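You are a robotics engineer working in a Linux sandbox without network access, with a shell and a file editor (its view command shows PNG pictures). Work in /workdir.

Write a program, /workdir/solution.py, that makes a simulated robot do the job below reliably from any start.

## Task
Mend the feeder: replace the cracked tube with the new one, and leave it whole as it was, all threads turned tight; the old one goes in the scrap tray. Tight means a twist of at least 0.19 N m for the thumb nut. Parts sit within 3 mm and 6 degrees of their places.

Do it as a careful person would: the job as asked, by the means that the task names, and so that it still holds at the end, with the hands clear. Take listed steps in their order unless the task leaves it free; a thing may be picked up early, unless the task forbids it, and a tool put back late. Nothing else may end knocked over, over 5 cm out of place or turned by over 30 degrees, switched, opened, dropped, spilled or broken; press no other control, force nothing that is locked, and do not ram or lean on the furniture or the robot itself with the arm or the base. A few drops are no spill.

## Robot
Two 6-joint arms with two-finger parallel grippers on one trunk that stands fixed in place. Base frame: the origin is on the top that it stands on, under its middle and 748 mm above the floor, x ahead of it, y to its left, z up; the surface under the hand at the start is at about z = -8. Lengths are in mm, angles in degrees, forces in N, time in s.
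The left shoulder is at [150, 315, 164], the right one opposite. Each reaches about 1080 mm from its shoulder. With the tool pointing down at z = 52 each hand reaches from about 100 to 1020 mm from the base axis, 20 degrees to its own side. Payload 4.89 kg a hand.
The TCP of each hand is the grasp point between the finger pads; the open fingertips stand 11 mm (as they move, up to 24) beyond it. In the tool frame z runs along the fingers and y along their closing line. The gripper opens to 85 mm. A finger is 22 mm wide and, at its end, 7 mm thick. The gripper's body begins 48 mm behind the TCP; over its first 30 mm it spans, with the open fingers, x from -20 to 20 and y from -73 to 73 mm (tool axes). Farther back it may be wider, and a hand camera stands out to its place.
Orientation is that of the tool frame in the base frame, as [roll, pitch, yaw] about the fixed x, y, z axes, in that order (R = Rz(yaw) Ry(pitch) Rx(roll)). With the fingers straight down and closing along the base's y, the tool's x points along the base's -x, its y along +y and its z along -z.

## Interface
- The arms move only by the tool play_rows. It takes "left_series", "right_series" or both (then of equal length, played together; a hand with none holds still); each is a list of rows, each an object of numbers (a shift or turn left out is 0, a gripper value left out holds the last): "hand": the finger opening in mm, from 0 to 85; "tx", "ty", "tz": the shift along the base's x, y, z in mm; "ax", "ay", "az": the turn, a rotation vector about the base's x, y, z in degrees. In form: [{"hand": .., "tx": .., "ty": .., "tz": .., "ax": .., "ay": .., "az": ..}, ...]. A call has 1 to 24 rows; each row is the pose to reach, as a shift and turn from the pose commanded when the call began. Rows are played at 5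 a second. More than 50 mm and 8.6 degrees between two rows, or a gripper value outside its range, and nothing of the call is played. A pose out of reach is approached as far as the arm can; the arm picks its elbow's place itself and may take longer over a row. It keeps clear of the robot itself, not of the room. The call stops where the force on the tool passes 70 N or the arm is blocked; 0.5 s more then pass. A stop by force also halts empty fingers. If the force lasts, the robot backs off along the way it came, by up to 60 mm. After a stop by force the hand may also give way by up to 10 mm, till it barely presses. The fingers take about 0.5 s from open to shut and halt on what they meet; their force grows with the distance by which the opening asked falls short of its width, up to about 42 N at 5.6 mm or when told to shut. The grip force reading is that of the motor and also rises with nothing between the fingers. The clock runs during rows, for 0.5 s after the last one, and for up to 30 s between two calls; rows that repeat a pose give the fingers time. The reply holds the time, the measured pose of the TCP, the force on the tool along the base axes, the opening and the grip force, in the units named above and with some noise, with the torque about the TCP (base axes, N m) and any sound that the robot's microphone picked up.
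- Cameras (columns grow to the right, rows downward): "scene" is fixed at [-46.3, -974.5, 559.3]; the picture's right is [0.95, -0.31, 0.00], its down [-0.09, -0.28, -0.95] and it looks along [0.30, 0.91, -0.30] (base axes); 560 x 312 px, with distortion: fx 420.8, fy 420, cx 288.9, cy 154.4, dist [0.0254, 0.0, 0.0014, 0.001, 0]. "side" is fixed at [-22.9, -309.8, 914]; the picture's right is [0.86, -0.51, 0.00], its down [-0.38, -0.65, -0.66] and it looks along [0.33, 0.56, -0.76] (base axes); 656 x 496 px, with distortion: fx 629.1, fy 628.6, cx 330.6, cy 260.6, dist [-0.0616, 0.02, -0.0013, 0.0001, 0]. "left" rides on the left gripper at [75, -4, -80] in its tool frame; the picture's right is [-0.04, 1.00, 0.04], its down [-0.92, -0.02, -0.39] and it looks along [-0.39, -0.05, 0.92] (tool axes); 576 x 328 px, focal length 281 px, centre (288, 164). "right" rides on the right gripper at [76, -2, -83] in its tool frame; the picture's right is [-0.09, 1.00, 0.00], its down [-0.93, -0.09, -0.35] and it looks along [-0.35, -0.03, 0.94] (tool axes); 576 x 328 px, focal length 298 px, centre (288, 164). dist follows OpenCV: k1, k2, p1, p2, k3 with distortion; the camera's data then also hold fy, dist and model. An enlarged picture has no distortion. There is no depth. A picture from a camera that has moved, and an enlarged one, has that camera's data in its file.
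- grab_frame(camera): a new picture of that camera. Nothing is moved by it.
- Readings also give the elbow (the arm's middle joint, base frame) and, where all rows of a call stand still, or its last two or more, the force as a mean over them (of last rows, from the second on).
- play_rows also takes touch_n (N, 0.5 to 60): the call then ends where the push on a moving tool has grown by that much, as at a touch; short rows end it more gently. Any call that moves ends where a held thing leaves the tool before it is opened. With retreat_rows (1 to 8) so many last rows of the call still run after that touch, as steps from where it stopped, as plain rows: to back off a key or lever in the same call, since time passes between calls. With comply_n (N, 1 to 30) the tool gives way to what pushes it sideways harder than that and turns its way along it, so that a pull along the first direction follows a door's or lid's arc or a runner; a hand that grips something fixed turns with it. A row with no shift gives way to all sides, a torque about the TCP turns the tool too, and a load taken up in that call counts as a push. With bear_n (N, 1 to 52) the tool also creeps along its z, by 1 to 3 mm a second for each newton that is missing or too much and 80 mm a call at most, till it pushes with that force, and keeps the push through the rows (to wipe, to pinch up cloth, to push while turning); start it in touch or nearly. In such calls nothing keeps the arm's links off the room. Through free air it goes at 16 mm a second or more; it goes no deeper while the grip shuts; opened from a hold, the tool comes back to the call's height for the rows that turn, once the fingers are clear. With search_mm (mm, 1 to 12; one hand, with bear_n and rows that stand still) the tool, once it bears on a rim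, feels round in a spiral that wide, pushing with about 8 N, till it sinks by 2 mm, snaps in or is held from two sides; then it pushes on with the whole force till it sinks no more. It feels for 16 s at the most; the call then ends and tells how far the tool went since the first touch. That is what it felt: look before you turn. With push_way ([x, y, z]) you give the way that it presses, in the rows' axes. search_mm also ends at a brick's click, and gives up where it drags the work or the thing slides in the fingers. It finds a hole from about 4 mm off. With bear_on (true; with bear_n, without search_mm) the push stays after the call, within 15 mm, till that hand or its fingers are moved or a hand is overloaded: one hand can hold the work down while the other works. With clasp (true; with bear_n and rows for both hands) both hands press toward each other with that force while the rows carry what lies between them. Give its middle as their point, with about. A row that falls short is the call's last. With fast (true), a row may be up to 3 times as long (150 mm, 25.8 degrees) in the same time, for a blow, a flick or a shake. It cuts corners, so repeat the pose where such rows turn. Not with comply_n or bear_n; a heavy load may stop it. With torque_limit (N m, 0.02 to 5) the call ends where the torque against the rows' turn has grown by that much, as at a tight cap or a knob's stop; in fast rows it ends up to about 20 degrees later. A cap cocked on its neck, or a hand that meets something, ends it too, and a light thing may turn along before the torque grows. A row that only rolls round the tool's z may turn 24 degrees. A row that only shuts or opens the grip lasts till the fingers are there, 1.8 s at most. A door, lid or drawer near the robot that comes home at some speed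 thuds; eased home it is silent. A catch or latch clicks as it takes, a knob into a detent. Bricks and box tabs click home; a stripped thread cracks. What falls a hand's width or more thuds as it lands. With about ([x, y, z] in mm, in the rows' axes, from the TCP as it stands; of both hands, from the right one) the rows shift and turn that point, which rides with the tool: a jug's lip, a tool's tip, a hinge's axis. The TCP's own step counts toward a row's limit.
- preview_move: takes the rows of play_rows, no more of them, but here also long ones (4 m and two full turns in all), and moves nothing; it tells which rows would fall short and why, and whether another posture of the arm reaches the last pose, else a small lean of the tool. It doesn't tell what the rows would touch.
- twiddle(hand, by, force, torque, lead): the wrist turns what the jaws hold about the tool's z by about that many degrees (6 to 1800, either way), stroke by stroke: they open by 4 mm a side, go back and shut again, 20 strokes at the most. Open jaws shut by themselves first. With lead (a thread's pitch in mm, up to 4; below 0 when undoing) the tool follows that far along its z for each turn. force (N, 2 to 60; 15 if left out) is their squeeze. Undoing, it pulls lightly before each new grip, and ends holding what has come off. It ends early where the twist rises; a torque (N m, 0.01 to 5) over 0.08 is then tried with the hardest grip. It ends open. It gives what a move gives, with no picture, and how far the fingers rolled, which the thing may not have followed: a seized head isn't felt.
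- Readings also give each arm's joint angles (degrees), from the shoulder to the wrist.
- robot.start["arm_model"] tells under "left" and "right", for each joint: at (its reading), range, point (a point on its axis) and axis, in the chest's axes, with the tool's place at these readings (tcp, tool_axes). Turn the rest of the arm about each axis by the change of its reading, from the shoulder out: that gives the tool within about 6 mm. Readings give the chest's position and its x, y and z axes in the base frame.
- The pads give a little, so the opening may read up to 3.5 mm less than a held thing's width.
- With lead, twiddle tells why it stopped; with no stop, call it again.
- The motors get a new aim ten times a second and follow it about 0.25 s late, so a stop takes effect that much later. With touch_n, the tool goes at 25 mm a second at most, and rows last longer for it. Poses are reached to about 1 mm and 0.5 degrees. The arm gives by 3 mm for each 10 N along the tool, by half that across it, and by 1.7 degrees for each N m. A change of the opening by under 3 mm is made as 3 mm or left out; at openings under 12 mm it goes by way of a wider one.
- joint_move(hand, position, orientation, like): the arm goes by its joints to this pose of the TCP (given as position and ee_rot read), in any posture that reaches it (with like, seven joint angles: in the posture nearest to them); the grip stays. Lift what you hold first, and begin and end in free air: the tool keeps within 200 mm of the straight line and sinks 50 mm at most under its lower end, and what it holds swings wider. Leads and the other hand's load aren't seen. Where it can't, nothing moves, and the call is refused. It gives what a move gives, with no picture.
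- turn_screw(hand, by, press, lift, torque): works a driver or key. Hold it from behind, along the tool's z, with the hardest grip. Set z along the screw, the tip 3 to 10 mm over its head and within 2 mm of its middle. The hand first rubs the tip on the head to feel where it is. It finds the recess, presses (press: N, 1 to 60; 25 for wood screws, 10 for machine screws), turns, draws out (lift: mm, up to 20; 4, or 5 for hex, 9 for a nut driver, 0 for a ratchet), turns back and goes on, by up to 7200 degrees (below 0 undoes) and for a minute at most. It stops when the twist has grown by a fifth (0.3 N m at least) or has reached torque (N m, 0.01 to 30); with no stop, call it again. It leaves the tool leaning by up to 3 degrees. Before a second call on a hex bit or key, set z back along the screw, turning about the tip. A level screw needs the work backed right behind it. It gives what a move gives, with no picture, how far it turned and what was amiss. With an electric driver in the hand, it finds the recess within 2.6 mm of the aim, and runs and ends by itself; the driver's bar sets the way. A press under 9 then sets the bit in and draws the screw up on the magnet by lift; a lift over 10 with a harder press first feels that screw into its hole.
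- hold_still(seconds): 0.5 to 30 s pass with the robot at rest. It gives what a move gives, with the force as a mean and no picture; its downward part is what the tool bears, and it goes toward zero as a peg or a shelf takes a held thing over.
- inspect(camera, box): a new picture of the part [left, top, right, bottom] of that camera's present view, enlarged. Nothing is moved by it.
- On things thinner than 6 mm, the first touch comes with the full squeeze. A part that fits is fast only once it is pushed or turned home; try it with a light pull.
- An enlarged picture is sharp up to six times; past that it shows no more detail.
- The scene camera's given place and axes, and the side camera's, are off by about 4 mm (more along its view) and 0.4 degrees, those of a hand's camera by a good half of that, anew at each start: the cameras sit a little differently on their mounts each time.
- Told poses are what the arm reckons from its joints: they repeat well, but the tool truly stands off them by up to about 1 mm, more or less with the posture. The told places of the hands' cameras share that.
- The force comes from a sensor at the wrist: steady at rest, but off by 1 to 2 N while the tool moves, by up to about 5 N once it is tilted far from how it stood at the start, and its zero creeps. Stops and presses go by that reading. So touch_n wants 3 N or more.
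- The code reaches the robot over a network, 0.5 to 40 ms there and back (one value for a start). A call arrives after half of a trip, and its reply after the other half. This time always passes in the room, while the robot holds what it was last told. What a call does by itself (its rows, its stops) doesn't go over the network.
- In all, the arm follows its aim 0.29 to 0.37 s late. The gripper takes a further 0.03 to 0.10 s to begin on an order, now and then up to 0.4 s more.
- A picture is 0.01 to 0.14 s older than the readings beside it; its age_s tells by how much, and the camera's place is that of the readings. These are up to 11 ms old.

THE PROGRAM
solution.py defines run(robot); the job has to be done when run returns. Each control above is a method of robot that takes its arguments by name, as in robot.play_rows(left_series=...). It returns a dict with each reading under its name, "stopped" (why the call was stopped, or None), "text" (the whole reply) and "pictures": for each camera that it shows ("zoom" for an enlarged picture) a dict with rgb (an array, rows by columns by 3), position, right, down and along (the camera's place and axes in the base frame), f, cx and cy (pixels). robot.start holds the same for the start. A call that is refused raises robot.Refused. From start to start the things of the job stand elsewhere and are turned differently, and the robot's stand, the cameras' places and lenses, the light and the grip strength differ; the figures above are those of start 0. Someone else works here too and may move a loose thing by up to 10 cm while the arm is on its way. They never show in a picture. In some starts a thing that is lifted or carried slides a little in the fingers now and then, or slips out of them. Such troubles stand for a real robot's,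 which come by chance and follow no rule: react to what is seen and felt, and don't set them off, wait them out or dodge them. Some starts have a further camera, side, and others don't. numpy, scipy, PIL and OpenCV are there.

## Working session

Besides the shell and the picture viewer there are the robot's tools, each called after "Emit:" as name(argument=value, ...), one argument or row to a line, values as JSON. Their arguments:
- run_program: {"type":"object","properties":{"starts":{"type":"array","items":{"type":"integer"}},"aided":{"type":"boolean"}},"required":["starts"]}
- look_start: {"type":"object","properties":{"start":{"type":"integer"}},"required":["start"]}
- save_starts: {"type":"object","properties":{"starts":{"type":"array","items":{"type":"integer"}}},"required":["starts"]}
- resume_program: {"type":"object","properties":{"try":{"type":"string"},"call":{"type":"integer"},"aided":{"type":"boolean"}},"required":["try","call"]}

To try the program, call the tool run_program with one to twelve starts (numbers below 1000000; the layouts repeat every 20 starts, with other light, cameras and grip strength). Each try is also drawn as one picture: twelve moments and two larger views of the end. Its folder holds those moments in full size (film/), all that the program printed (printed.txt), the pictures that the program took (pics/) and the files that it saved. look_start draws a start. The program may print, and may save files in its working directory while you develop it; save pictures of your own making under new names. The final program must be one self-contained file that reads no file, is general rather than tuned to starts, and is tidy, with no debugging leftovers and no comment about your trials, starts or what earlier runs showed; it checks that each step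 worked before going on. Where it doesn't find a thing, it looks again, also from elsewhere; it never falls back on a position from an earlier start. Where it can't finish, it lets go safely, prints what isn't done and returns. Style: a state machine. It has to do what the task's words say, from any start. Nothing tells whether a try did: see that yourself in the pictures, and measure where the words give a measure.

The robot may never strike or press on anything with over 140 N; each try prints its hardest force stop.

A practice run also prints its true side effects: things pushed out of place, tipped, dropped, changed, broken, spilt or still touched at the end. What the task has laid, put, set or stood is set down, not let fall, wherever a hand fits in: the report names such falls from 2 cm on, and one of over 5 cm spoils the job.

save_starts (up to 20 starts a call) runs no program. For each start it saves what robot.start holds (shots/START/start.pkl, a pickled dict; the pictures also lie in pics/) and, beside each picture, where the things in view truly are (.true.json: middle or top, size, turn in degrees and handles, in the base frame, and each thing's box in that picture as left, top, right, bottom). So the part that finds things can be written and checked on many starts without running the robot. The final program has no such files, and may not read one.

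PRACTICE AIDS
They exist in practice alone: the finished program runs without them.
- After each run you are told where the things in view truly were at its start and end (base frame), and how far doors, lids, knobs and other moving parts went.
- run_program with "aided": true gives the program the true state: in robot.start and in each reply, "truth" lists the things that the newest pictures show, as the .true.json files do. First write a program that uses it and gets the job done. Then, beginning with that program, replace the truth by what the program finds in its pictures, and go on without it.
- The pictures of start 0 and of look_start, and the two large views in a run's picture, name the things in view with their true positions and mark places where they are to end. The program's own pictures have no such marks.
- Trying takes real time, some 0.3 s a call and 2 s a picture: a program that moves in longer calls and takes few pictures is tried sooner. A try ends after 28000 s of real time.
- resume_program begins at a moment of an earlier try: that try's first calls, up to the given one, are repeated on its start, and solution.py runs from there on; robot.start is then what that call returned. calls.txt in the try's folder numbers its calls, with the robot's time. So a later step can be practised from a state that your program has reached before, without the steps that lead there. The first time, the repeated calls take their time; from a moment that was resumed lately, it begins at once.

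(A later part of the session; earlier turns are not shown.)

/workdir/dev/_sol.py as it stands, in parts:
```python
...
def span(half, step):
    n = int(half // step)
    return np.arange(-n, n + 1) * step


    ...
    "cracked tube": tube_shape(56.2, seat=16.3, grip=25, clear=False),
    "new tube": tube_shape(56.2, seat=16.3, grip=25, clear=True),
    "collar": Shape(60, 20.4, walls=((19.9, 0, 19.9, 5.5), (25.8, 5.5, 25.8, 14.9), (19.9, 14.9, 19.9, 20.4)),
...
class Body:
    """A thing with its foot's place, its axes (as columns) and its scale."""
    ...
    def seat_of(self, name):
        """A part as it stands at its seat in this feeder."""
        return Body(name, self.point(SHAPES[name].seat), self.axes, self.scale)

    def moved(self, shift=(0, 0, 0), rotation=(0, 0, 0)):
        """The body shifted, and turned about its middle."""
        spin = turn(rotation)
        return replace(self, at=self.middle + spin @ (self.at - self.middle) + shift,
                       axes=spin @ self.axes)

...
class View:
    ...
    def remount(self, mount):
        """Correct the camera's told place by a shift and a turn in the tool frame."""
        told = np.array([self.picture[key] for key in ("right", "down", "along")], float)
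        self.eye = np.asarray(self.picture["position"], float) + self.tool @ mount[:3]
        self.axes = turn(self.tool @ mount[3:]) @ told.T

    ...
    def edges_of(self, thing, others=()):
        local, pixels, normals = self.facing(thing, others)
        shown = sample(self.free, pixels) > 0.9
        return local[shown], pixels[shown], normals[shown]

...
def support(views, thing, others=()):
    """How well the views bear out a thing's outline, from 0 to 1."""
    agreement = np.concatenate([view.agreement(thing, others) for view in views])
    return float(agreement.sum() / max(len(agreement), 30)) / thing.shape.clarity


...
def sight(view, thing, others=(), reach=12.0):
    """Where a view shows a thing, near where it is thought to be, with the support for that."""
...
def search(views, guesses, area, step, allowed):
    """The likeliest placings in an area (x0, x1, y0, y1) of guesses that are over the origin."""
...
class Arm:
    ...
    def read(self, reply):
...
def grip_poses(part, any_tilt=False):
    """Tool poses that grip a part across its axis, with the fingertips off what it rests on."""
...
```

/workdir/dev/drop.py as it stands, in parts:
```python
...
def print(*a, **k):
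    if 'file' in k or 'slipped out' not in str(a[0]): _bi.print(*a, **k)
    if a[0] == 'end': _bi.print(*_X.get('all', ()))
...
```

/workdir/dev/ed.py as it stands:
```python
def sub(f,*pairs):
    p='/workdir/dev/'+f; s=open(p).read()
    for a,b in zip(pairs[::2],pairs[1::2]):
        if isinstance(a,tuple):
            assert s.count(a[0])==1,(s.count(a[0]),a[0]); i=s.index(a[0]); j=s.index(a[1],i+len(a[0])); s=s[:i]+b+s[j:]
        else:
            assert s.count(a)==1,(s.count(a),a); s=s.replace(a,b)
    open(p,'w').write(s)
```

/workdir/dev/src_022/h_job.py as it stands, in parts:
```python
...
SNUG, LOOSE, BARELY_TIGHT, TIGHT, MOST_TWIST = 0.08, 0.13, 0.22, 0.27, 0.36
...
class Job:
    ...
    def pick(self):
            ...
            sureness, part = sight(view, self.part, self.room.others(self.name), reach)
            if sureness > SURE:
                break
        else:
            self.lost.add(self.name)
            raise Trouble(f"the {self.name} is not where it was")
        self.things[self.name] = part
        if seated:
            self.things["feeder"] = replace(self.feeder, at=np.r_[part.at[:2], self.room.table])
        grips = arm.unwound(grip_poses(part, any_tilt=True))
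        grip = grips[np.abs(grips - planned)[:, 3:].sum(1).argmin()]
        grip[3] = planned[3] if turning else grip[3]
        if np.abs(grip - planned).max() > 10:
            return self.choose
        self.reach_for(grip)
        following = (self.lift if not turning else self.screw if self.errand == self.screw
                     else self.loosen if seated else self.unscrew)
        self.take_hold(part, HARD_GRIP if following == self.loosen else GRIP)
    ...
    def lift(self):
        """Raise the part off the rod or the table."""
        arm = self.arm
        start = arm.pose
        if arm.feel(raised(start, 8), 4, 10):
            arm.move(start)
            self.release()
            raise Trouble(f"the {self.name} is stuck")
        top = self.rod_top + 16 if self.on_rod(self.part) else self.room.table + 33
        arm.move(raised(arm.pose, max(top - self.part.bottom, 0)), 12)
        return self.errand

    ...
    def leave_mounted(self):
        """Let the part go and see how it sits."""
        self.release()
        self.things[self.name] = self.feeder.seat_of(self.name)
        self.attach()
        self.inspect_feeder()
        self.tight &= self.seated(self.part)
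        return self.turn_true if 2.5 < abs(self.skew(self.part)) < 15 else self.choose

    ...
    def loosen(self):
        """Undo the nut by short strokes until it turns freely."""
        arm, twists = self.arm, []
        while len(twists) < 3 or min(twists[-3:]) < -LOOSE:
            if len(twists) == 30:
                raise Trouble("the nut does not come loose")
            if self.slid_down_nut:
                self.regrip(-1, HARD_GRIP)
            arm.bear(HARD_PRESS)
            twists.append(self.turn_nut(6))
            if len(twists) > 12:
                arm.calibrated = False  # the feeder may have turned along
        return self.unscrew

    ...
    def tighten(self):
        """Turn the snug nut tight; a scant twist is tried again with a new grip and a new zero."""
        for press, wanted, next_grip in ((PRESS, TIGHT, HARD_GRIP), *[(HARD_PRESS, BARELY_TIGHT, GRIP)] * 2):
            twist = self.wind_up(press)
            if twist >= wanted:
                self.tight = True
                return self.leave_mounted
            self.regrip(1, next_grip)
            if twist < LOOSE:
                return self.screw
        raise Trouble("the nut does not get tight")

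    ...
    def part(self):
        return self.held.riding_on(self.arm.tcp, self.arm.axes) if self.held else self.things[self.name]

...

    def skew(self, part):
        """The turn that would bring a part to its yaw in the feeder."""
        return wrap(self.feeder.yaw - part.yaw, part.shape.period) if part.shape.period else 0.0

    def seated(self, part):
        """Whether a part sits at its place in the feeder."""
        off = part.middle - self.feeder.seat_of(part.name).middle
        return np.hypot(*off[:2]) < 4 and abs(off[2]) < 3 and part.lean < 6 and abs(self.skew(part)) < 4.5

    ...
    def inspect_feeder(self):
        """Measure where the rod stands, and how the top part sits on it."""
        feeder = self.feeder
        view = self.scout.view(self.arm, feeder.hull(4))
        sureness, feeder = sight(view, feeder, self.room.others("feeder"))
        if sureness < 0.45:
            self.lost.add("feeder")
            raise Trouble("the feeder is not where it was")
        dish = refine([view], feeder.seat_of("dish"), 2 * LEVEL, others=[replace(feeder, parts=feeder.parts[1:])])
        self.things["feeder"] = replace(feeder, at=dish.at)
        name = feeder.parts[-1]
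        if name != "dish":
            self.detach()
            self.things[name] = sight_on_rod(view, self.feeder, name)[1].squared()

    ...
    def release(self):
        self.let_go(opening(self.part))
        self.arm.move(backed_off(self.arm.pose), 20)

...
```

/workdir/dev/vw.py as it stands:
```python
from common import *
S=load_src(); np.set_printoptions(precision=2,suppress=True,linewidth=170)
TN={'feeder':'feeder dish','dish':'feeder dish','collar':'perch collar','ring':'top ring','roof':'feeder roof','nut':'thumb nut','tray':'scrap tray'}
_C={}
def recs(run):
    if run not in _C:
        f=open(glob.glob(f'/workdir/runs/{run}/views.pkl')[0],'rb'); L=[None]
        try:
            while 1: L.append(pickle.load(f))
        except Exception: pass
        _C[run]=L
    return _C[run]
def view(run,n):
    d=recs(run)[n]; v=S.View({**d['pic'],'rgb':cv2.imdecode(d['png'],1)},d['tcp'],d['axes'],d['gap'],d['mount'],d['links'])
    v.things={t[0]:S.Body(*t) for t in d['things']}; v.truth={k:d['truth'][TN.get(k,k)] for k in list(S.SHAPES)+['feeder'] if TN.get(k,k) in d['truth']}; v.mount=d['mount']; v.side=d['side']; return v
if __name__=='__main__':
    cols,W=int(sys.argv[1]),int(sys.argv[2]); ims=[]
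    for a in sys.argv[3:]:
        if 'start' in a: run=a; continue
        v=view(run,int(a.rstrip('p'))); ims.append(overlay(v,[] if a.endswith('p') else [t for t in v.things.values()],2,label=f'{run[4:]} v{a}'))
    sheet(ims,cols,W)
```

```bash
cd /workdir/dev
cat > cy.py <<'E'
from vw import *
for run in sys.argv[1:]:
    out=[]
    for n in range(30,len(recs(run))):
        v=view(run,n); f=v.things.get('feeder')
        if not f or 'collar' not in f.parts or 'new tube' not in f.parts: continue
        rest=S.replace(f,parts=tuple(p for p in f.parts if p!='collar')); oth=[rest]+[t for k,t in v.things.items() if k!='feeder']
        if len(v.edges_of(f,oth[1:])[0])<100: continue
        s,f2=S.sight(v,f,oth[1:]); 
        sc=[(S.support([v],f2.moved(rotation=a*S.UP).seat_of('collar'),oth),a) for a in S.span(10,.5)]
        b=max(sc)
        if b[0]>.55: out.append(f"v{n}/{f.parts[-1][:3]}:{f.yaw+b[1]:.1f}")
    print(run,*out); recs.__globals__['_C'].clear()
E
python cy.py 022_start74 022_start69 022_start76 022_start75 021_start14
```

```text
022_start74 v38/col:-77.5 v39/col:-73.5 v40/col:-74.0 v42/col:-74.0 v44/sho:-70.5 v49/rin:-71.5 v50/rin:-70.5 v52/rin:-69.5 v54/roo:-71.0 v61/nut:-70.5
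022_start69 v37/col:80.0 v38/col:80.5 v40/col:79.5 v42/sho:80.0 v45/sho:79.0 v48/rin:80.0 v49/rin:80.5 v51/rin:79.0 v52/rin:80.5 v58/nut:80.0 v60/nut:79.5
022_start76 v37/col:66.0 v38/col:66.5 v57/roo:66.0 v64/nut:66.0
022_start75 v37/col:-72.0 v38/col:-72.0 v42/sho:-72.5 v45/sho:-72.0 v47/rin:-71.5 v48/rin:-71.5 v50/rin:-71.0 v51/rin:-66.5 v52/roo:-71.5 v62/roo:-73.0 v63/roo:-71.5 v73/roo:-72.0 v76/roo:-72.0 v83/roo:-72.0 v92/nut:-72.5 v99/nut:-69.0 v101/nut:-68.5
021_start14 v82/col:-71.0 v89/col:-78.5 v92/col:-79.5 v112/col:-78.5 v113/col:-78.5 v117/sho:-78.5 v124/rin:-76.5 v125/rin:-76.5 v127/rin:-76.5 v138/rin:-76.5 v139/rin:-76.0 v146/roo:-76.0 v150/roo:-77.0 v151/roo:-76.0 v153/roo:-75.5 v161/nut:-75.5
```

```bash
cd /workdir/dev; ./lg 022_start74 211 222 140; python vw.py 3 560 022_start74 39p 44p 49p
```

```text
 r#211 t336 l set_gap<grip n2 [184.2 15.8 27.9 90.1 44.8] g52.5/46 F[0. -0.1 -0.2] M-0.01 
STATE lift short tube #211 t336
 r#212 t337 l feel<lift n2 [183.9 15.9 36.2 90.1 44.8] g52.5/45 F[-0.2 -0.2 -1.] M-0.05 
 r#213 t338 l lift<<module> n3 [183.8 16.1 60.6 90.1 44.8] g52.5/46 F[0.2 -0.8 -1.1] M0.00 
STATE mount short tube #213 t338
 r#214 t340 l travel<carry_over n6 [183.7 16.6 234.9 90.1 44.8] g52.5/45 F[0.2 -0.2 -0.6] M0.00 
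 r#215 t341 l travel<carry_over n5 [318. 78. 233.8 90.1 44.7] g52.5/45 F[-0.4 -0.5 -1.] M-0.07 
 sight v42 0.86 feeder mid [317.7 84.7 86.] yaw -74 moved [0.6 -0.1 0.] 
 gauge v43 short tube mid [317.7 84.6 219.9] lean 0.1 yaw -73 change(tool) [-0.5 0.3 -0.4] 
 r#218 t346 l feel<mount n20 [317.9 78.5 136.5 90.1 44.8] g52.5/45 F[0.5 0.5 1.] M0.08 
 r#219 t347 l feel<mount n1 [317.9 78.1 131.2 90.1 44.8] g52.5/46 F[0.6 0.8 0.7] M0.08 
 r#220 t349 l feel<mount n7 [317.7 77.7 117.9 90.1 44.7] g52.5/47 F[0.9 0.1 1.5] M0.08 STOP 7: the force 
STATE leave_mounted short tube #220 t349
 r#221 t350 l set_gap<let_go n2 [317.6 77.8 117.9 90.1 44.8] g74.0/0 F[0.8 0. 0.7] M0.10 
 r#222 t352 l release<leave_mounted n5 [317.4 8.8 188.2 90.1 44.7] g74.0/0 F[0.9 0.3 0.9] M0.11 
 sight v44 0.66 feeder mid [317.8 84.6 86.] yaw -74 moved [0.7 -0.2 0.] 
 onrod v44 1.01 short tube mid [317.6 84.4 104.3] lean 0.8 yaw -73 
```

View /workdir/dev/t.png

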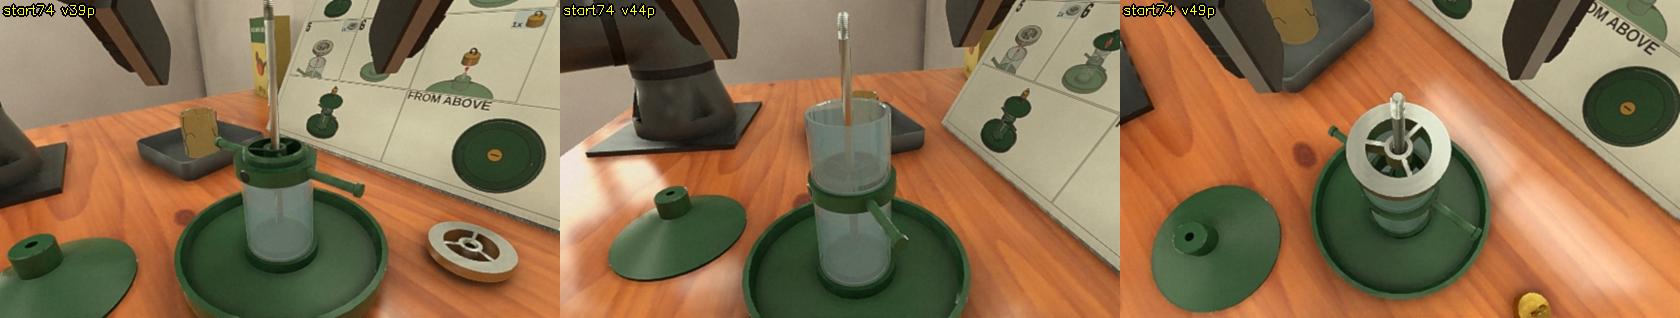

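```bash
cd /workdir/dev; python - <<'E'
from ed import sub
sub('src/h_job.py',
'''                self.tight = True
                return self.leave_mounted
''','''                self.release()
                self.tight = self.seated(self.part)
                return self.choose
''',
'''        self.tight &= self.seated(self.part)
''','',
'abs(off[2]) < 3 and','abs(off[2]) < 4.5 and',
'''        while len(twists) < 3 or min(twists[-3:]) < -LOOSE:''','''        while len(twists) < 3 or np.abs(twists[-3:]).max() > LOOSE:''')
E
cat > nz.py <<'E'
from vw import *
import re
for f in sum((glob.glob(f'/workdir/runs/{r}/log.txt') for r in sys.argv[1:]),[]):
    run=f.split('/')[-2]; L=open(f).read().split('\n')
    I=[i for i,l in enumerate(L) if l.startswith('STATE leave_mounted nut')]
    if not I: continue
    fe=[S.Body(*t) for t in recs(run)[-1]['things'] if t[0]=='feeder'][0]
    p=np.array([float(x) for x in re.search(r'\[(.*?)\]',L[I[-1]-1])[1].split()])
    print(run[-2:],np.round(p[:3]-S.grip_poses(fe.seat_of('nut'))[0,:3],1),end='; '); recs.__globals__['_C'].clear()
E
python nz.py '015*' '02*'
```

```text
58 [ 2.3 -1.2 -1.2]; 64 [ 0.3 -0.7 -0.1]; 62 [-0.1 -0.  -0.4]; 61 [ 1.3 -1.  -1.3]; 59 [ 0.   0.1 -1.2]; 65 [-0.  -0.3 -0.4]; 67 [ 0.1  1.8 -0.4]; 66 [0.  0.1 0.1]; 60 [ 0.1  0.1 -1.2]; 70 [-0.2  1.5  0. ]; t9 [ 0.   1.2 -0.8]; 14 [-0.3  0.5 -1.2]; t5 [-0.2  0.1 -1.5]; 11 [-0.  -0.2 -0.3]; 76 [ 0.3 -1.3 -0.4]; 73 [ 0.5 -0.4 -0.7]; 69 [ 0.3  0.2 -0.3]; 71 [-0.7  0.2 -0.4]; 77 [ 0.   1.4 -0.7]; 72 [-0.2  0.1 -0.1]; 68 [-0.1 -0.1 -1.4]; t3 [ 0.1  0.1 -0. ]; 74 [ 0.2  0.3 -1.2]; 63 [ 0.1  0.9 -0. ]; 75 [ 0.  -1.4  0.2]; 14 [-0.5  0.7  0.1]; t8 [ 0.2  0.  -0.5]; 
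```

```bash
cd /workdir/dev; python - <<'E'
from ed import sub
sub('src/h_job.py',
'''                self.release()
                self.tight = self.seated(self.part)
''','''                self.release()
                self.centre_feeder(self.part)
                self.tight = self.seated(self.part)
''',
'''            self.things["feeder"] = replace(self.feeder, at=np.r_[part.at[:2], self.room.table])
''','''            self.centre_feeder(part)
''',
'''        self.things["feeder"] = replace(feeder, at=dish.at)
''','''        self.centre_feeder(dish)
''',
'''    def skew(self, part):''','''    def centre_feeder(self, part):
        """Take the rod to be where this part of the feeder is."""
        self.things["feeder"] = replace(self.feeder, at=np.r_[part.at[:2], self.room.table])

    def skew(self, part):''')
E
python mock.py 0 4 | tail -1| cut -c1-100; ./build.sh dev
```

```text
4 sim 343 cpu 8 l cal5 l l l l l l-cra r cal5 r r r r r r r
1840 solution.py
```

Emit:
run_program(
  starts=[78,79,80,81,82,83,84,85,86,87,88,89],
)

```text
start 78: the program ran to its end; ended at 772 s after 530 calls; force stops 0; side effects: none; picture: runs/023_start78/film.png
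truly, at the start (base frame, mm): feeder dish middle [218.0, 151.0, 91.0], turned -101.0 degrees; new tube middle [210.0, -50.0, 26.0], turned 38.0 degrees; perch collar middle [218.0, 151.0, 81.0], turned -101.0 degrees; short tube middle [218.0, 151.0, 108.0], turned -101.0 degrees; feeder roof middle [218.0, 151.0, 153.0], turned -101.0 degrees; thumb nut middle [218.0, 151.0, 190.0], turned -101.0 degrees; cracked tube middle [218.0, 151.0, 45.0], turned -101.0 degrees; scrap tray top [284.0, 377.0, -2.0], turned -81.0 degrees; bird seed carton middle [563.0, 525.0, 58.0], turned 147.0 degrees; leaflet middle [517.0, 161.0, 131.0], turned -87.0 degrees
truly, at the end (base frame, mm): feeder dish middle [218.0, 151.0, 91.0], turned -101.0 degrees; new tube middle [218.0, 151.0, 45.0], turned 58.0 degrees; perch collar middle [218.0, 151.0, 81.0], turned -100.0 degrees; short tube middle [218.0, 151.0, 108.0], turned -87.0 degrees; feeder roof middle [218.0, 152.0, 152.0], turned -91.0 degrees; thumb nut middle [218.0, 151.0, 190.0], turned -46.0 degrees; cracked tube middle [285.0, 381.0, 30.0], turned -100.0 degrees; scrap tray top [284.0, 377.0, -2.0], turned -81.0 degrees
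end 771.8 530 92

start 79: the program ran to its end; ended at 630 s after 421 calls; force stops 0; side effects: none; picture: runs/023_start79/film.png
truly, at the start (base frame, mm): feeder dish middle [298.0, -19.0, 83.0], turned -82.0 degrees; new tube middle [352.0, -344.0, 24.0], turned 67.0 degrees; perch collar middle [298.0, -19.0, 75.0], turned -82.0 degrees; short tube middle [298.0, -19.0, 100.0], turned -82.0 degrees; feeder roof middle [298.0, -19.0, 140.0], turned -82.0 degrees; thumb nut middle [298.0, -19.0, 175.0], turned -82.0 degrees; cracked tube middle [298.0, -19.0, 41.0], turned -82.0 degrees; scrap tray top [252.0, 199.0, -1.0], turned -83.0 degrees; leaflet middle [551.0, -142.0, 138.0], turned -84.0 degrees; bird seed carton middle [542.0, 383.0, 85.0], turned -34.0 degrees
truly, at the end (base frame, mm): feeder dish middle [297.0, -19.0, 83.0], turned -83.0 degrees; new tube middle [297.0, -18.0, 41.0], turned 74.0 degrees; perch collar middle [297.0, -18.0, 75.0], turned -83.0 degrees; short tube middle [297.0, -18.0, 100.0], turned -83.0 degrees; feeder roof middle [298.0, -18.0, 140.0], turned -83.0 degrees; thumb nut middle [297.0, -19.0, 175.0], turned -163.0 degrees; cracked tube middle [252.0, 200.0, 28.0], turned -82.0 degrees; scrap tray top [253.0, 199.0, -1.0], turned -83.0 degrees
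end 629.3 421 60

start 80: the program ran to its end; ended at 697 s after 485 calls; force stops 0; side effects: none; picture: runs/023_start80/film.png
truly, at the start (base frame, mm): feeder dish middle [209.0, 158.0, 77.0], turned -110.0 degrees; new tube middle [308.0, -21.0, 20.0], turned 160.0 degrees; perch collar middle [209.0, 158.0, 69.0], turned -110.0 degrees; short tube middle [209.0, 158.0, 93.0], turned -110.0 degrees; feeder roof middle [209.0, 158.0, 132.0], turned -110.0 degrees; thumb nut middle [209.0, 158.0, 166.0], turned -110.0 degrees; cracked tube middle [209.0, 158.0, 36.0], turned -110.0 degrees; scrap tray top [228.0, 362.0, -4.0], turned -82.0 degrees; bird seed carton middle [477.0, 613.0, 80.0], turned -46.0 degrees; leaflet middle [489.0, 49.0, 122.0], turned -77.0 degrees
truly, at the end (base frame, mm): feeder dish middle [208.0, 158.0, 77.0], turned -110.0 degrees; new tube middle [208.0, 158.0, 36.0], turned -130.0 degrees; perch collar middle [208.0, 158.0, 69.0], turned -110.0 degrees; short tube middle [208.0, 158.0, 93.0], turned -109.0 degrees; feeder roof middle [207.0, 158.0, 132.0], turned -112.0 degrees; thumb nut middle [208.0, 158.0, 166.0], turned -87.0 degrees; cracked tube middle [227.0, 361.0, 24.0], turned -81.0 degrees; scrap tray top [228.0, 362.0, -4.0], turned -82.0 degrees
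pick: the fingers did not close on the ring
end 696.0 485 76

start 81: the program ran to its end; ended at 672 s after 464 calls; force stops 0; side effects: none; picture: runs/023_start81/film.png
truly, at the start (base frame, mm): feeder dish middle [215.0, 56.0, 77.0], turned -78.0 degrees; new tube middle [372.0, 28.0, 20.0], turned 136.0 degrees; perch collar middle [215.0, 56.0, 69.0], turned -78.0 degrees; short tube middle [215.0, 56.0, 93.0], turned -78.0 degrees; feeder roof middle [215.0, 56.0, 132.0], turned -78.0 degrees; thumb nut middle [215.0, 56.0, 166.0], turned -78.0 degrees; cracked tube middle [215.0, 56.0, 36.0], turned -78.0 degrees; scrap tray top [336.0, 388.0, -5.0], turned -113.0 degrees; leaflet middle [554.0, 138.0, 121.0], turned -94.0 degrees; bird seed carton middle [621.0, 558.0, 87.0], turned -30.0 degrees; scrap tray middle [336.0, 388.0, 5.0], turned -113.0 degrees
truly, at the end (base frame, mm): feeder dish middle [214.0, 57.0, 77.0], turned -78.0 degrees; new tube middle [214.0, 57.0, 36.0], turned 58.0 degrees; perch collar middle [214.0, 56.0, 69.0], turned -79.0 degrees; short tube middle [214.0, 57.0, 93.0], turned -29.0 degrees; feeder roof middle [214.0, 56.0, 132.0], turned -108.0 degrees; thumb nut middle [214.0, 57.0, 166.0], turned -31.0 degrees; cracked tube middle [334.0, 383.0, 23.0], turned -77.0 degrees; scrap tray top [336.0, 388.0, -5.0], turned -113.0 degrees
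pick: the fingers did not close on the roof
end 671.7 464 73

start 82: the program ran to its end; ended at 664 s after 433 calls; force stops 0; side effects: none; picture: runs/023_start82/film.png
truly, at the start (base frame, mm): feeder dish middle [188.0, 71.0, 83.0], turned -66.0 degrees; new tube middle [95.0, -111.0, 26.0], turned -108.0 degrees; perch collar middle [188.0, 71.0, 75.0], turned -66.0 degrees; short tube middle [188.0, 71.0, 99.0], turned -66.0 degrees; feeder roof middle [188.0, 71.0, 138.0], turned -66.0 degrees; thumb nut middle [188.0, 71.0, 172.0], turned -66.0 degrees; cracked tube middle [188.0, 71.0, 42.0], turned -66.0 degrees; scrap tray top [231.0, 313.0, 2.0], turned -85.0 degrees; bird seed carton middle [509.0, 544.0, 58.0], turned -33.0 degrees; leaflet middle [498.0, -67.0, 130.0], turned -85.0 degrees; scrap tray middle [231.0, 313.0, 12.0], turned -85.0 degrees
truly, at the end (base frame, mm): feeder dish middle [187.0, 72.0, 83.0], turned -65.0 degrees; new tube middle [187.0, 71.0, 42.0], turned -114.0 degrees; perch collar middle [187.0, 72.0, 75.0], turned -64.0 degrees; short tube middle [187.0, 72.0, 99.0], turned -66.0 degrees; feeder roof middle [187.0, 71.0, 138.0], turned -66.0 degrees; thumb nut middle [187.0, 72.0, 172.0], turned -32.0 degrees; cracked tube middle [232.0, 313.0, 30.0], turned -65.0 degrees; scrap tray top [232.0, 313.0, 2.0], turned -85.0 degrees
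end 663.8 433 61

start 83: the program ran to its end; ended at 652 s after 455 calls; force stops 0; side effects: none; picture: runs/023_start83/film.png
truly, at the start (base frame, mm): feeder dish middle [350.0, -131.0, 87.0], turned -58.0 degrees; new tube middle [390.0, -275.0, 28.0], turned 86.0 degrees; perch collar middle [350.0, -131.0, 79.0], turned -58.0 degrees; short tube middle [350.0, -131.0, 103.0], turned -58.0 degrees; feeder roof middle [350.0, -131.0, 143.0], turned -58.0 degrees; thumb nut middle [350.0, -131.0, 178.0], turned -58.0 degrees; cracked tube middle [350.0, -131.0, 46.0], turned -58.0 degrees; scrap tray top [347.0, 152.0, 4.0], turned -83.0 degrees; leaflet middle [600.0, -175.0, 139.0], turned -100.0 degrees; bird seed carton middle [637.0, 333.0, 93.0], turned -109.0 degrees; scrap tray middle [347.0, 152.0, 13.0], turned -83.0 degrees
truly, at the end (base frame, mm): feeder dish middle [350.0, -131.0, 87.0], turned -58.0 degrees; new tube middle [350.0, -131.0, 46.0], turned 88.0 degrees; perch collar middle [349.0, -131.0, 79.0], turned -56.0 degrees; short tube middle [349.0, -130.0, 103.0], turned -56.0 degrees; feeder roof middle [350.0, -131.0, 143.0], turned -56.0 degrees; thumb nut middle [350.0, -131.0, 178.0], turned -33.0 degrees; cracked tube middle [346.0, 153.0, 32.0], turned -53.0 degrees; scrap tray top [347.0, 152.0, 4.0], turned -83.0 degrees
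end 651.9 455 62

start 84: the program ran to its end; ended at 157 s after 122 calls; force stops 0; side effects: none; picture: runs/023_start84/film.png
truly, at the start (base frame, mm): feeder dish middle [233.0, 80.0, 92.0], turned -97.0 degrees; new tube middle [269.0, -98.0, 29.0], turned -154.0 degrees; perch collar middle [233.0, 80.0, 83.0], turned -97.0 degrees; short tube middle [233.0, 80.0, 110.0], turned -97.0 degrees; feeder roof middle [233.0, 80.0, 152.0], turned -97.0 degrees; thumb nut middle [233.0, 80.0, 189.0], turned -97.0 degrees; cracked tube middle [233.0, 80.0, 48.0], turned -97.0 degrees; scrap tray top [362.0, 292.0, 3.0], turned -90.0 degrees; leaflet middle [522.0, -90.0, 131.0], turned -94.0 degrees; scrap tray middle [362.0, 292.0, 13.0], turned -90.0 degrees
truly, at the end (base frame, mm): feeder dish middle [233.0, 80.0, 92.0], turned -97.0 degrees; new tube middle [269.0, -98.0, 29.0], turned -154.0 degrees; perch collar middle [233.0, 80.0, 83.0], turned -97.0 degrees; short tube middle [233.0, 80.0, 110.0], turned -97.0 degrees; feeder roof middle [233.0, 80.0, 152.0], turned -97.0 degrees; thumb nut middle [357.0, 50.0, 12.0], turned 86.0 degrees; cracked tube middle [233.0, 80.0, 48.0], turned -97.0 degrees; scrap tray top [362.0, 292.0, 3.0], turned -90.0 degrees
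put_aside: the part slipped out of the fingers
choose: neither arm has room to move the nut
choose: neither arm has room to move the nut
choose: neither arm has room to move the nut
choose: neither arm has room to move the nut
Not done: the new tube is not mounted; the nut is not mounted; the cracked tube is not in the tray; the nut has not been tightened
end 150.1 122 44

start 85: the program ran to its end; ended at 601 s after 391 calls; force stops 0; side effects: none; picture: runs/023_start85/film.png
truly, at the start (base frame, mm): feeder dish middle [303.0, -107.0, 86.0], turned -17.0 degrees; new tube middle [273.0, -274.0, 22.0], turned -50.0 degrees; perch collar middle [303.0, -107.0, 76.0], turned -17.0 degrees; short tube middle [303.0, -107.0, 103.0], turned -17.0 degrees; feeder roof middle [303.0, -107.0, 146.0], turned -17.0 degrees; thumb nut middle [303.0, -107.0, 183.0], turned -17.0 degrees; cracked tube middle [303.0, -107.0, 40.0], turned -17.0 degrees; scrap tray top [247.0, 201.0, -5.0], turned -65.0 degrees; leaflet middle [567.0, 29.0, 131.0], turned -80.0 degrees; scrap tray middle [247.0, 201.0, 5.0], turned -65.0 degrees
truly, at the end (base frame, mm): feeder dish middle [302.0, -109.0, 86.0], turned -18.0 degrees; new tube middle [303.0, -109.0, 40.0], turned -67.0 degrees; perch collar middle [303.0, -110.0, 76.0], turned -17.0 degrees; short tube middle [303.0, -109.0, 103.0], turned -19.0 degrees; feeder roof middle [303.0, -109.0, 146.0], turned -17.0 degrees; thumb nut middle [302.0, -109.0, 183.0], turned -22.0 degrees; cracked tube middle [247.0, 199.0, 26.0], turned -17.0 degrees; scrap tray top [247.0, 201.0, -5.0], turned -65.0 degrees
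end 600.6 391 60

start 86: the program ran to its end; ended at 649 s after 448 calls; force stops 0; side effects: none; picture: runs/023_start86/film.png
truly, at the start (base frame, mm): feeder dish middle [305.0, 54.0, 96.0], turned -92.0 degrees; new tube middle [291.0, -103.0, 30.0], turned -154.0 degrees; perch collar middle [305.0, 54.0, 87.0], turned -92.0 degrees; short tube middle [305.0, 54.0, 114.0], turned -92.0 degrees; feeder roof middle [305.0, 54.0, 159.0], turned -92.0 degrees; thumb nut middle [305.0, 54.0, 198.0], turned -92.0 degrees; cracked tube middle [305.0, 54.0, 49.0], turned -92.0 degrees; scrap tray top [351.0, 295.0, 2.0], turned -104.0 degrees; leaflet middle [571.0, 53.0, 125.0], turned -80.0 degrees; bird seed carton middle [603.0, 427.0, 61.0], turned 69.0 degrees
truly, at the end (base frame, mm): feeder dish middle [305.0, 54.0, 96.0], turned -92.0 degrees; new tube middle [306.0, 54.0, 49.0], turned -67.0 degrees; perch collar middle [306.0, 54.0, 87.0], turned -93.0 degrees; short tube middle [306.0, 54.0, 114.0], turned -92.0 degrees; feeder roof middle [306.0, 53.0, 159.0], turned -90.0 degrees; thumb nut middle [305.0, 54.0, 197.0], turned 69.0 degrees; cracked tube middle [352.0, 296.0, 34.0], turned -92.0 degrees; scrap tray top [351.0, 295.0, 2.0], turned -104.0 degrees
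end 649.0 448 60

start 87: the program ran to its end; ended at 636 s after 408 calls; force stops 0; side effects: none; picture: runs/023_start87/film.png
truly, at the start (base frame, mm): feeder dish middle [232.0, -166.0, 81.0], turned -90.0 degrees; new tube middle [18.0, -237.0, 22.0], turned 74.0 degrees; perch collar middle [232.0, -166.0, 72.0], turned -90.0 degrees; short tube middle [232.0, -166.0, 97.0], turned -90.0 degrees; feeder roof middle [232.0, -166.0, 136.0], turned -90.0 degrees; thumb nut middle [232.0, -166.0, 170.0], turned -90.0 degrees; cracked tube middle [232.0, -166.0, 39.0], turned -90.0 degrees; scrap tray top [307.0, 130.0, -2.0], turned -112.0 degrees; leaflet middle [470.0, -133.0, 136.0], turned -110.0 degrees; bird seed carton middle [604.0, 234.0, 78.0], turned -48.0 degrees
truly, at the end (base frame, mm): feeder dish middle [233.0, -166.0, 81.0], turned -90.0 degrees; new tube middle [233.0, -166.0, 39.0], turned -16.0 degrees; perch collar middle [233.0, -166.0, 72.0], turned -90.0 degrees; short tube middle [233.0, -167.0, 97.0], turned -92.0 degrees; feeder roof middle [233.0, -166.0, 136.0], turned -91.0 degrees; thumb nut middle [233.0, -166.0, 170.0], turned -128.0 degrees; cracked tube middle [310.0, 134.0, 26.0], turned -90.0 degrees; scrap tray top [307.0, 130.0, -2.0], turned -112.0 degrees
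end 636.0 408 63

start 88: the program ran to its end; ended at 589 s after 375 calls; force stops 0; side effects: none; picture: runs/023_start88/film.png
truly, at the start (base frame, mm): feeder dish middle [253.0, 155.0, 87.0], turned -124.0 degrees; new tube middle [208.0, -33.0, 25.0], turned 84.0 degrees; perch collar middle [253.0, 155.0, 78.0], turned -124.0 degrees; short tube middle [253.0, 155.0, 104.0], turned -124.0 degrees; feeder roof middle [253.0, 155.0, 145.0], turned -124.0 degrees; thumb nut middle [253.0, 155.0, 181.0], turned -124.0 degrees; cracked tube middle [253.0, 155.0, 43.0], turned -124.0 degrees; scrap tray top [346.0, 361.0, 0.0], turned -102.0 degrees; leaflet middle [520.0, -46.0, 121.0], turned -108.0 degrees; bird seed carton middle [713.0, 507.0, 88.0], turned -146.0 degrees; scrap tray middle [346.0, 361.0, 9.0], turned -102.0 degrees
truly, at the end (base frame, mm): feeder dish middle [250.0, 155.0, 87.0], turned -125.0 degrees; new tube middle [250.0, 154.0, 43.0], turned 139.0 degrees; perch collar middle [251.0, 154.0, 78.0], turned -125.0 degrees; short tube middle [250.0, 154.0, 104.0], turned -125.0 degrees; feeder roof middle [251.0, 154.0, 145.0], turned -125.0 degrees; thumb nut middle [250.0, 155.0, 181.0], turned 24.0 degrees; cracked tube middle [347.0, 357.0, 29.0], turned -124.0 degrees; scrap tray top [347.0, 361.0, 0.0], turned -102.0 degrees
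end 588.3 375 60

start 89: the program ran to its end; ended at 675 s after 442 calls; force stops 0; side effects: none; picture: runs/023_start89/film.png
truly, at the start (base frame, mm): feeder dish middle [272.0, -60.0, 78.0], turned -102.0 degrees; new tube middle [192.0, -200.0, 21.0], turned 110.0 degrees; perch collar middle [272.0, -60.0, 70.0], turned -102.0 degrees; short tube middle [272.0, -60.0, 94.0], turned -102.0 degrees; feeder roof middle [272.0, -60.0, 133.0], turned -102.0 degrees; thumb nut middle [272.0, -60.0, 166.0], turned -102.0 degrees; cracked tube middle [272.0, -60.0, 38.0], turned -102.0 degrees; scrap tray top [351.0, 146.0, -3.0], turned -81.0 degrees; bird seed carton middle [548.0, 357.0, 24.0], turned -56.0 degrees; leaflet middle [616.0, -84.0, 134.0], turned -80.0 degrees; scrap tray middle [351.0, 146.0, 8.0], turned -81.0 degrees
truly, at the end (base frame, mm): feeder dish middle [271.0, -61.0, 78.0], turned -103.0 degrees; new tube middle [271.0, -60.0, 38.0], turned 96.0 degrees; perch collar middle [271.0, -61.0, 70.0], turned -102.0 degrees; short tube middle [271.0, -61.0, 94.0], turned -106.0 degrees; feeder roof middle [271.0, -61.0, 133.0], turned -104.0 degrees; thumb nut middle [271.0, -61.0, 166.0], turned 21.0 degrees; cracked tube middle [349.0, 148.0, 25.0], turned -131.0 degrees; scrap tray top [351.0, 146.0, -3.0], turned -81.0 degrees
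end 674.3 442 62
```

```bash
cd /workdir/dev; ls; ls ../runs | tail -15; wc -l src/*
```

```text
_sol.py
build.sh
cf.py
common.py
cy.py
disc.py
drop.py
ed.py
ex.py
ex2.py
ex3.py
g1.py
g2.py
g3.py
g4.py
g5.py
g6.py
ga.py
gb.py
gcc.py
gd.py
ge.py
gf.py
gg.py
hooks.py
lg
lib0.py
m2.out
m_left.png
m_right.png
m_scene.png
m_side.png
mock.py
mont.py
mv.py
nz.py
pk.py
reg.pkl
se.py
src
src_013
src_021
src_022
st.out
st.py
st.sh
stress.py
su.py
t.png
t1.py
tw.py
tw2.py
via.py
vw.py
xp.py
022_start75
022_start76
022_start77
023_start78
023_start79
023_start80
023_start81
023_start82
023_start83
023_start84
023_start85
023_start86
023_start87
023_start88
023_start89
   84 src/a_head.py
  236 src/b_shapes.py
  298 src/c_vision.py
  224 src/e_arm.py
  194 src/f_plan.py
  163 src/g_scout.py
  578 src/h_job.py
 1777 total
```

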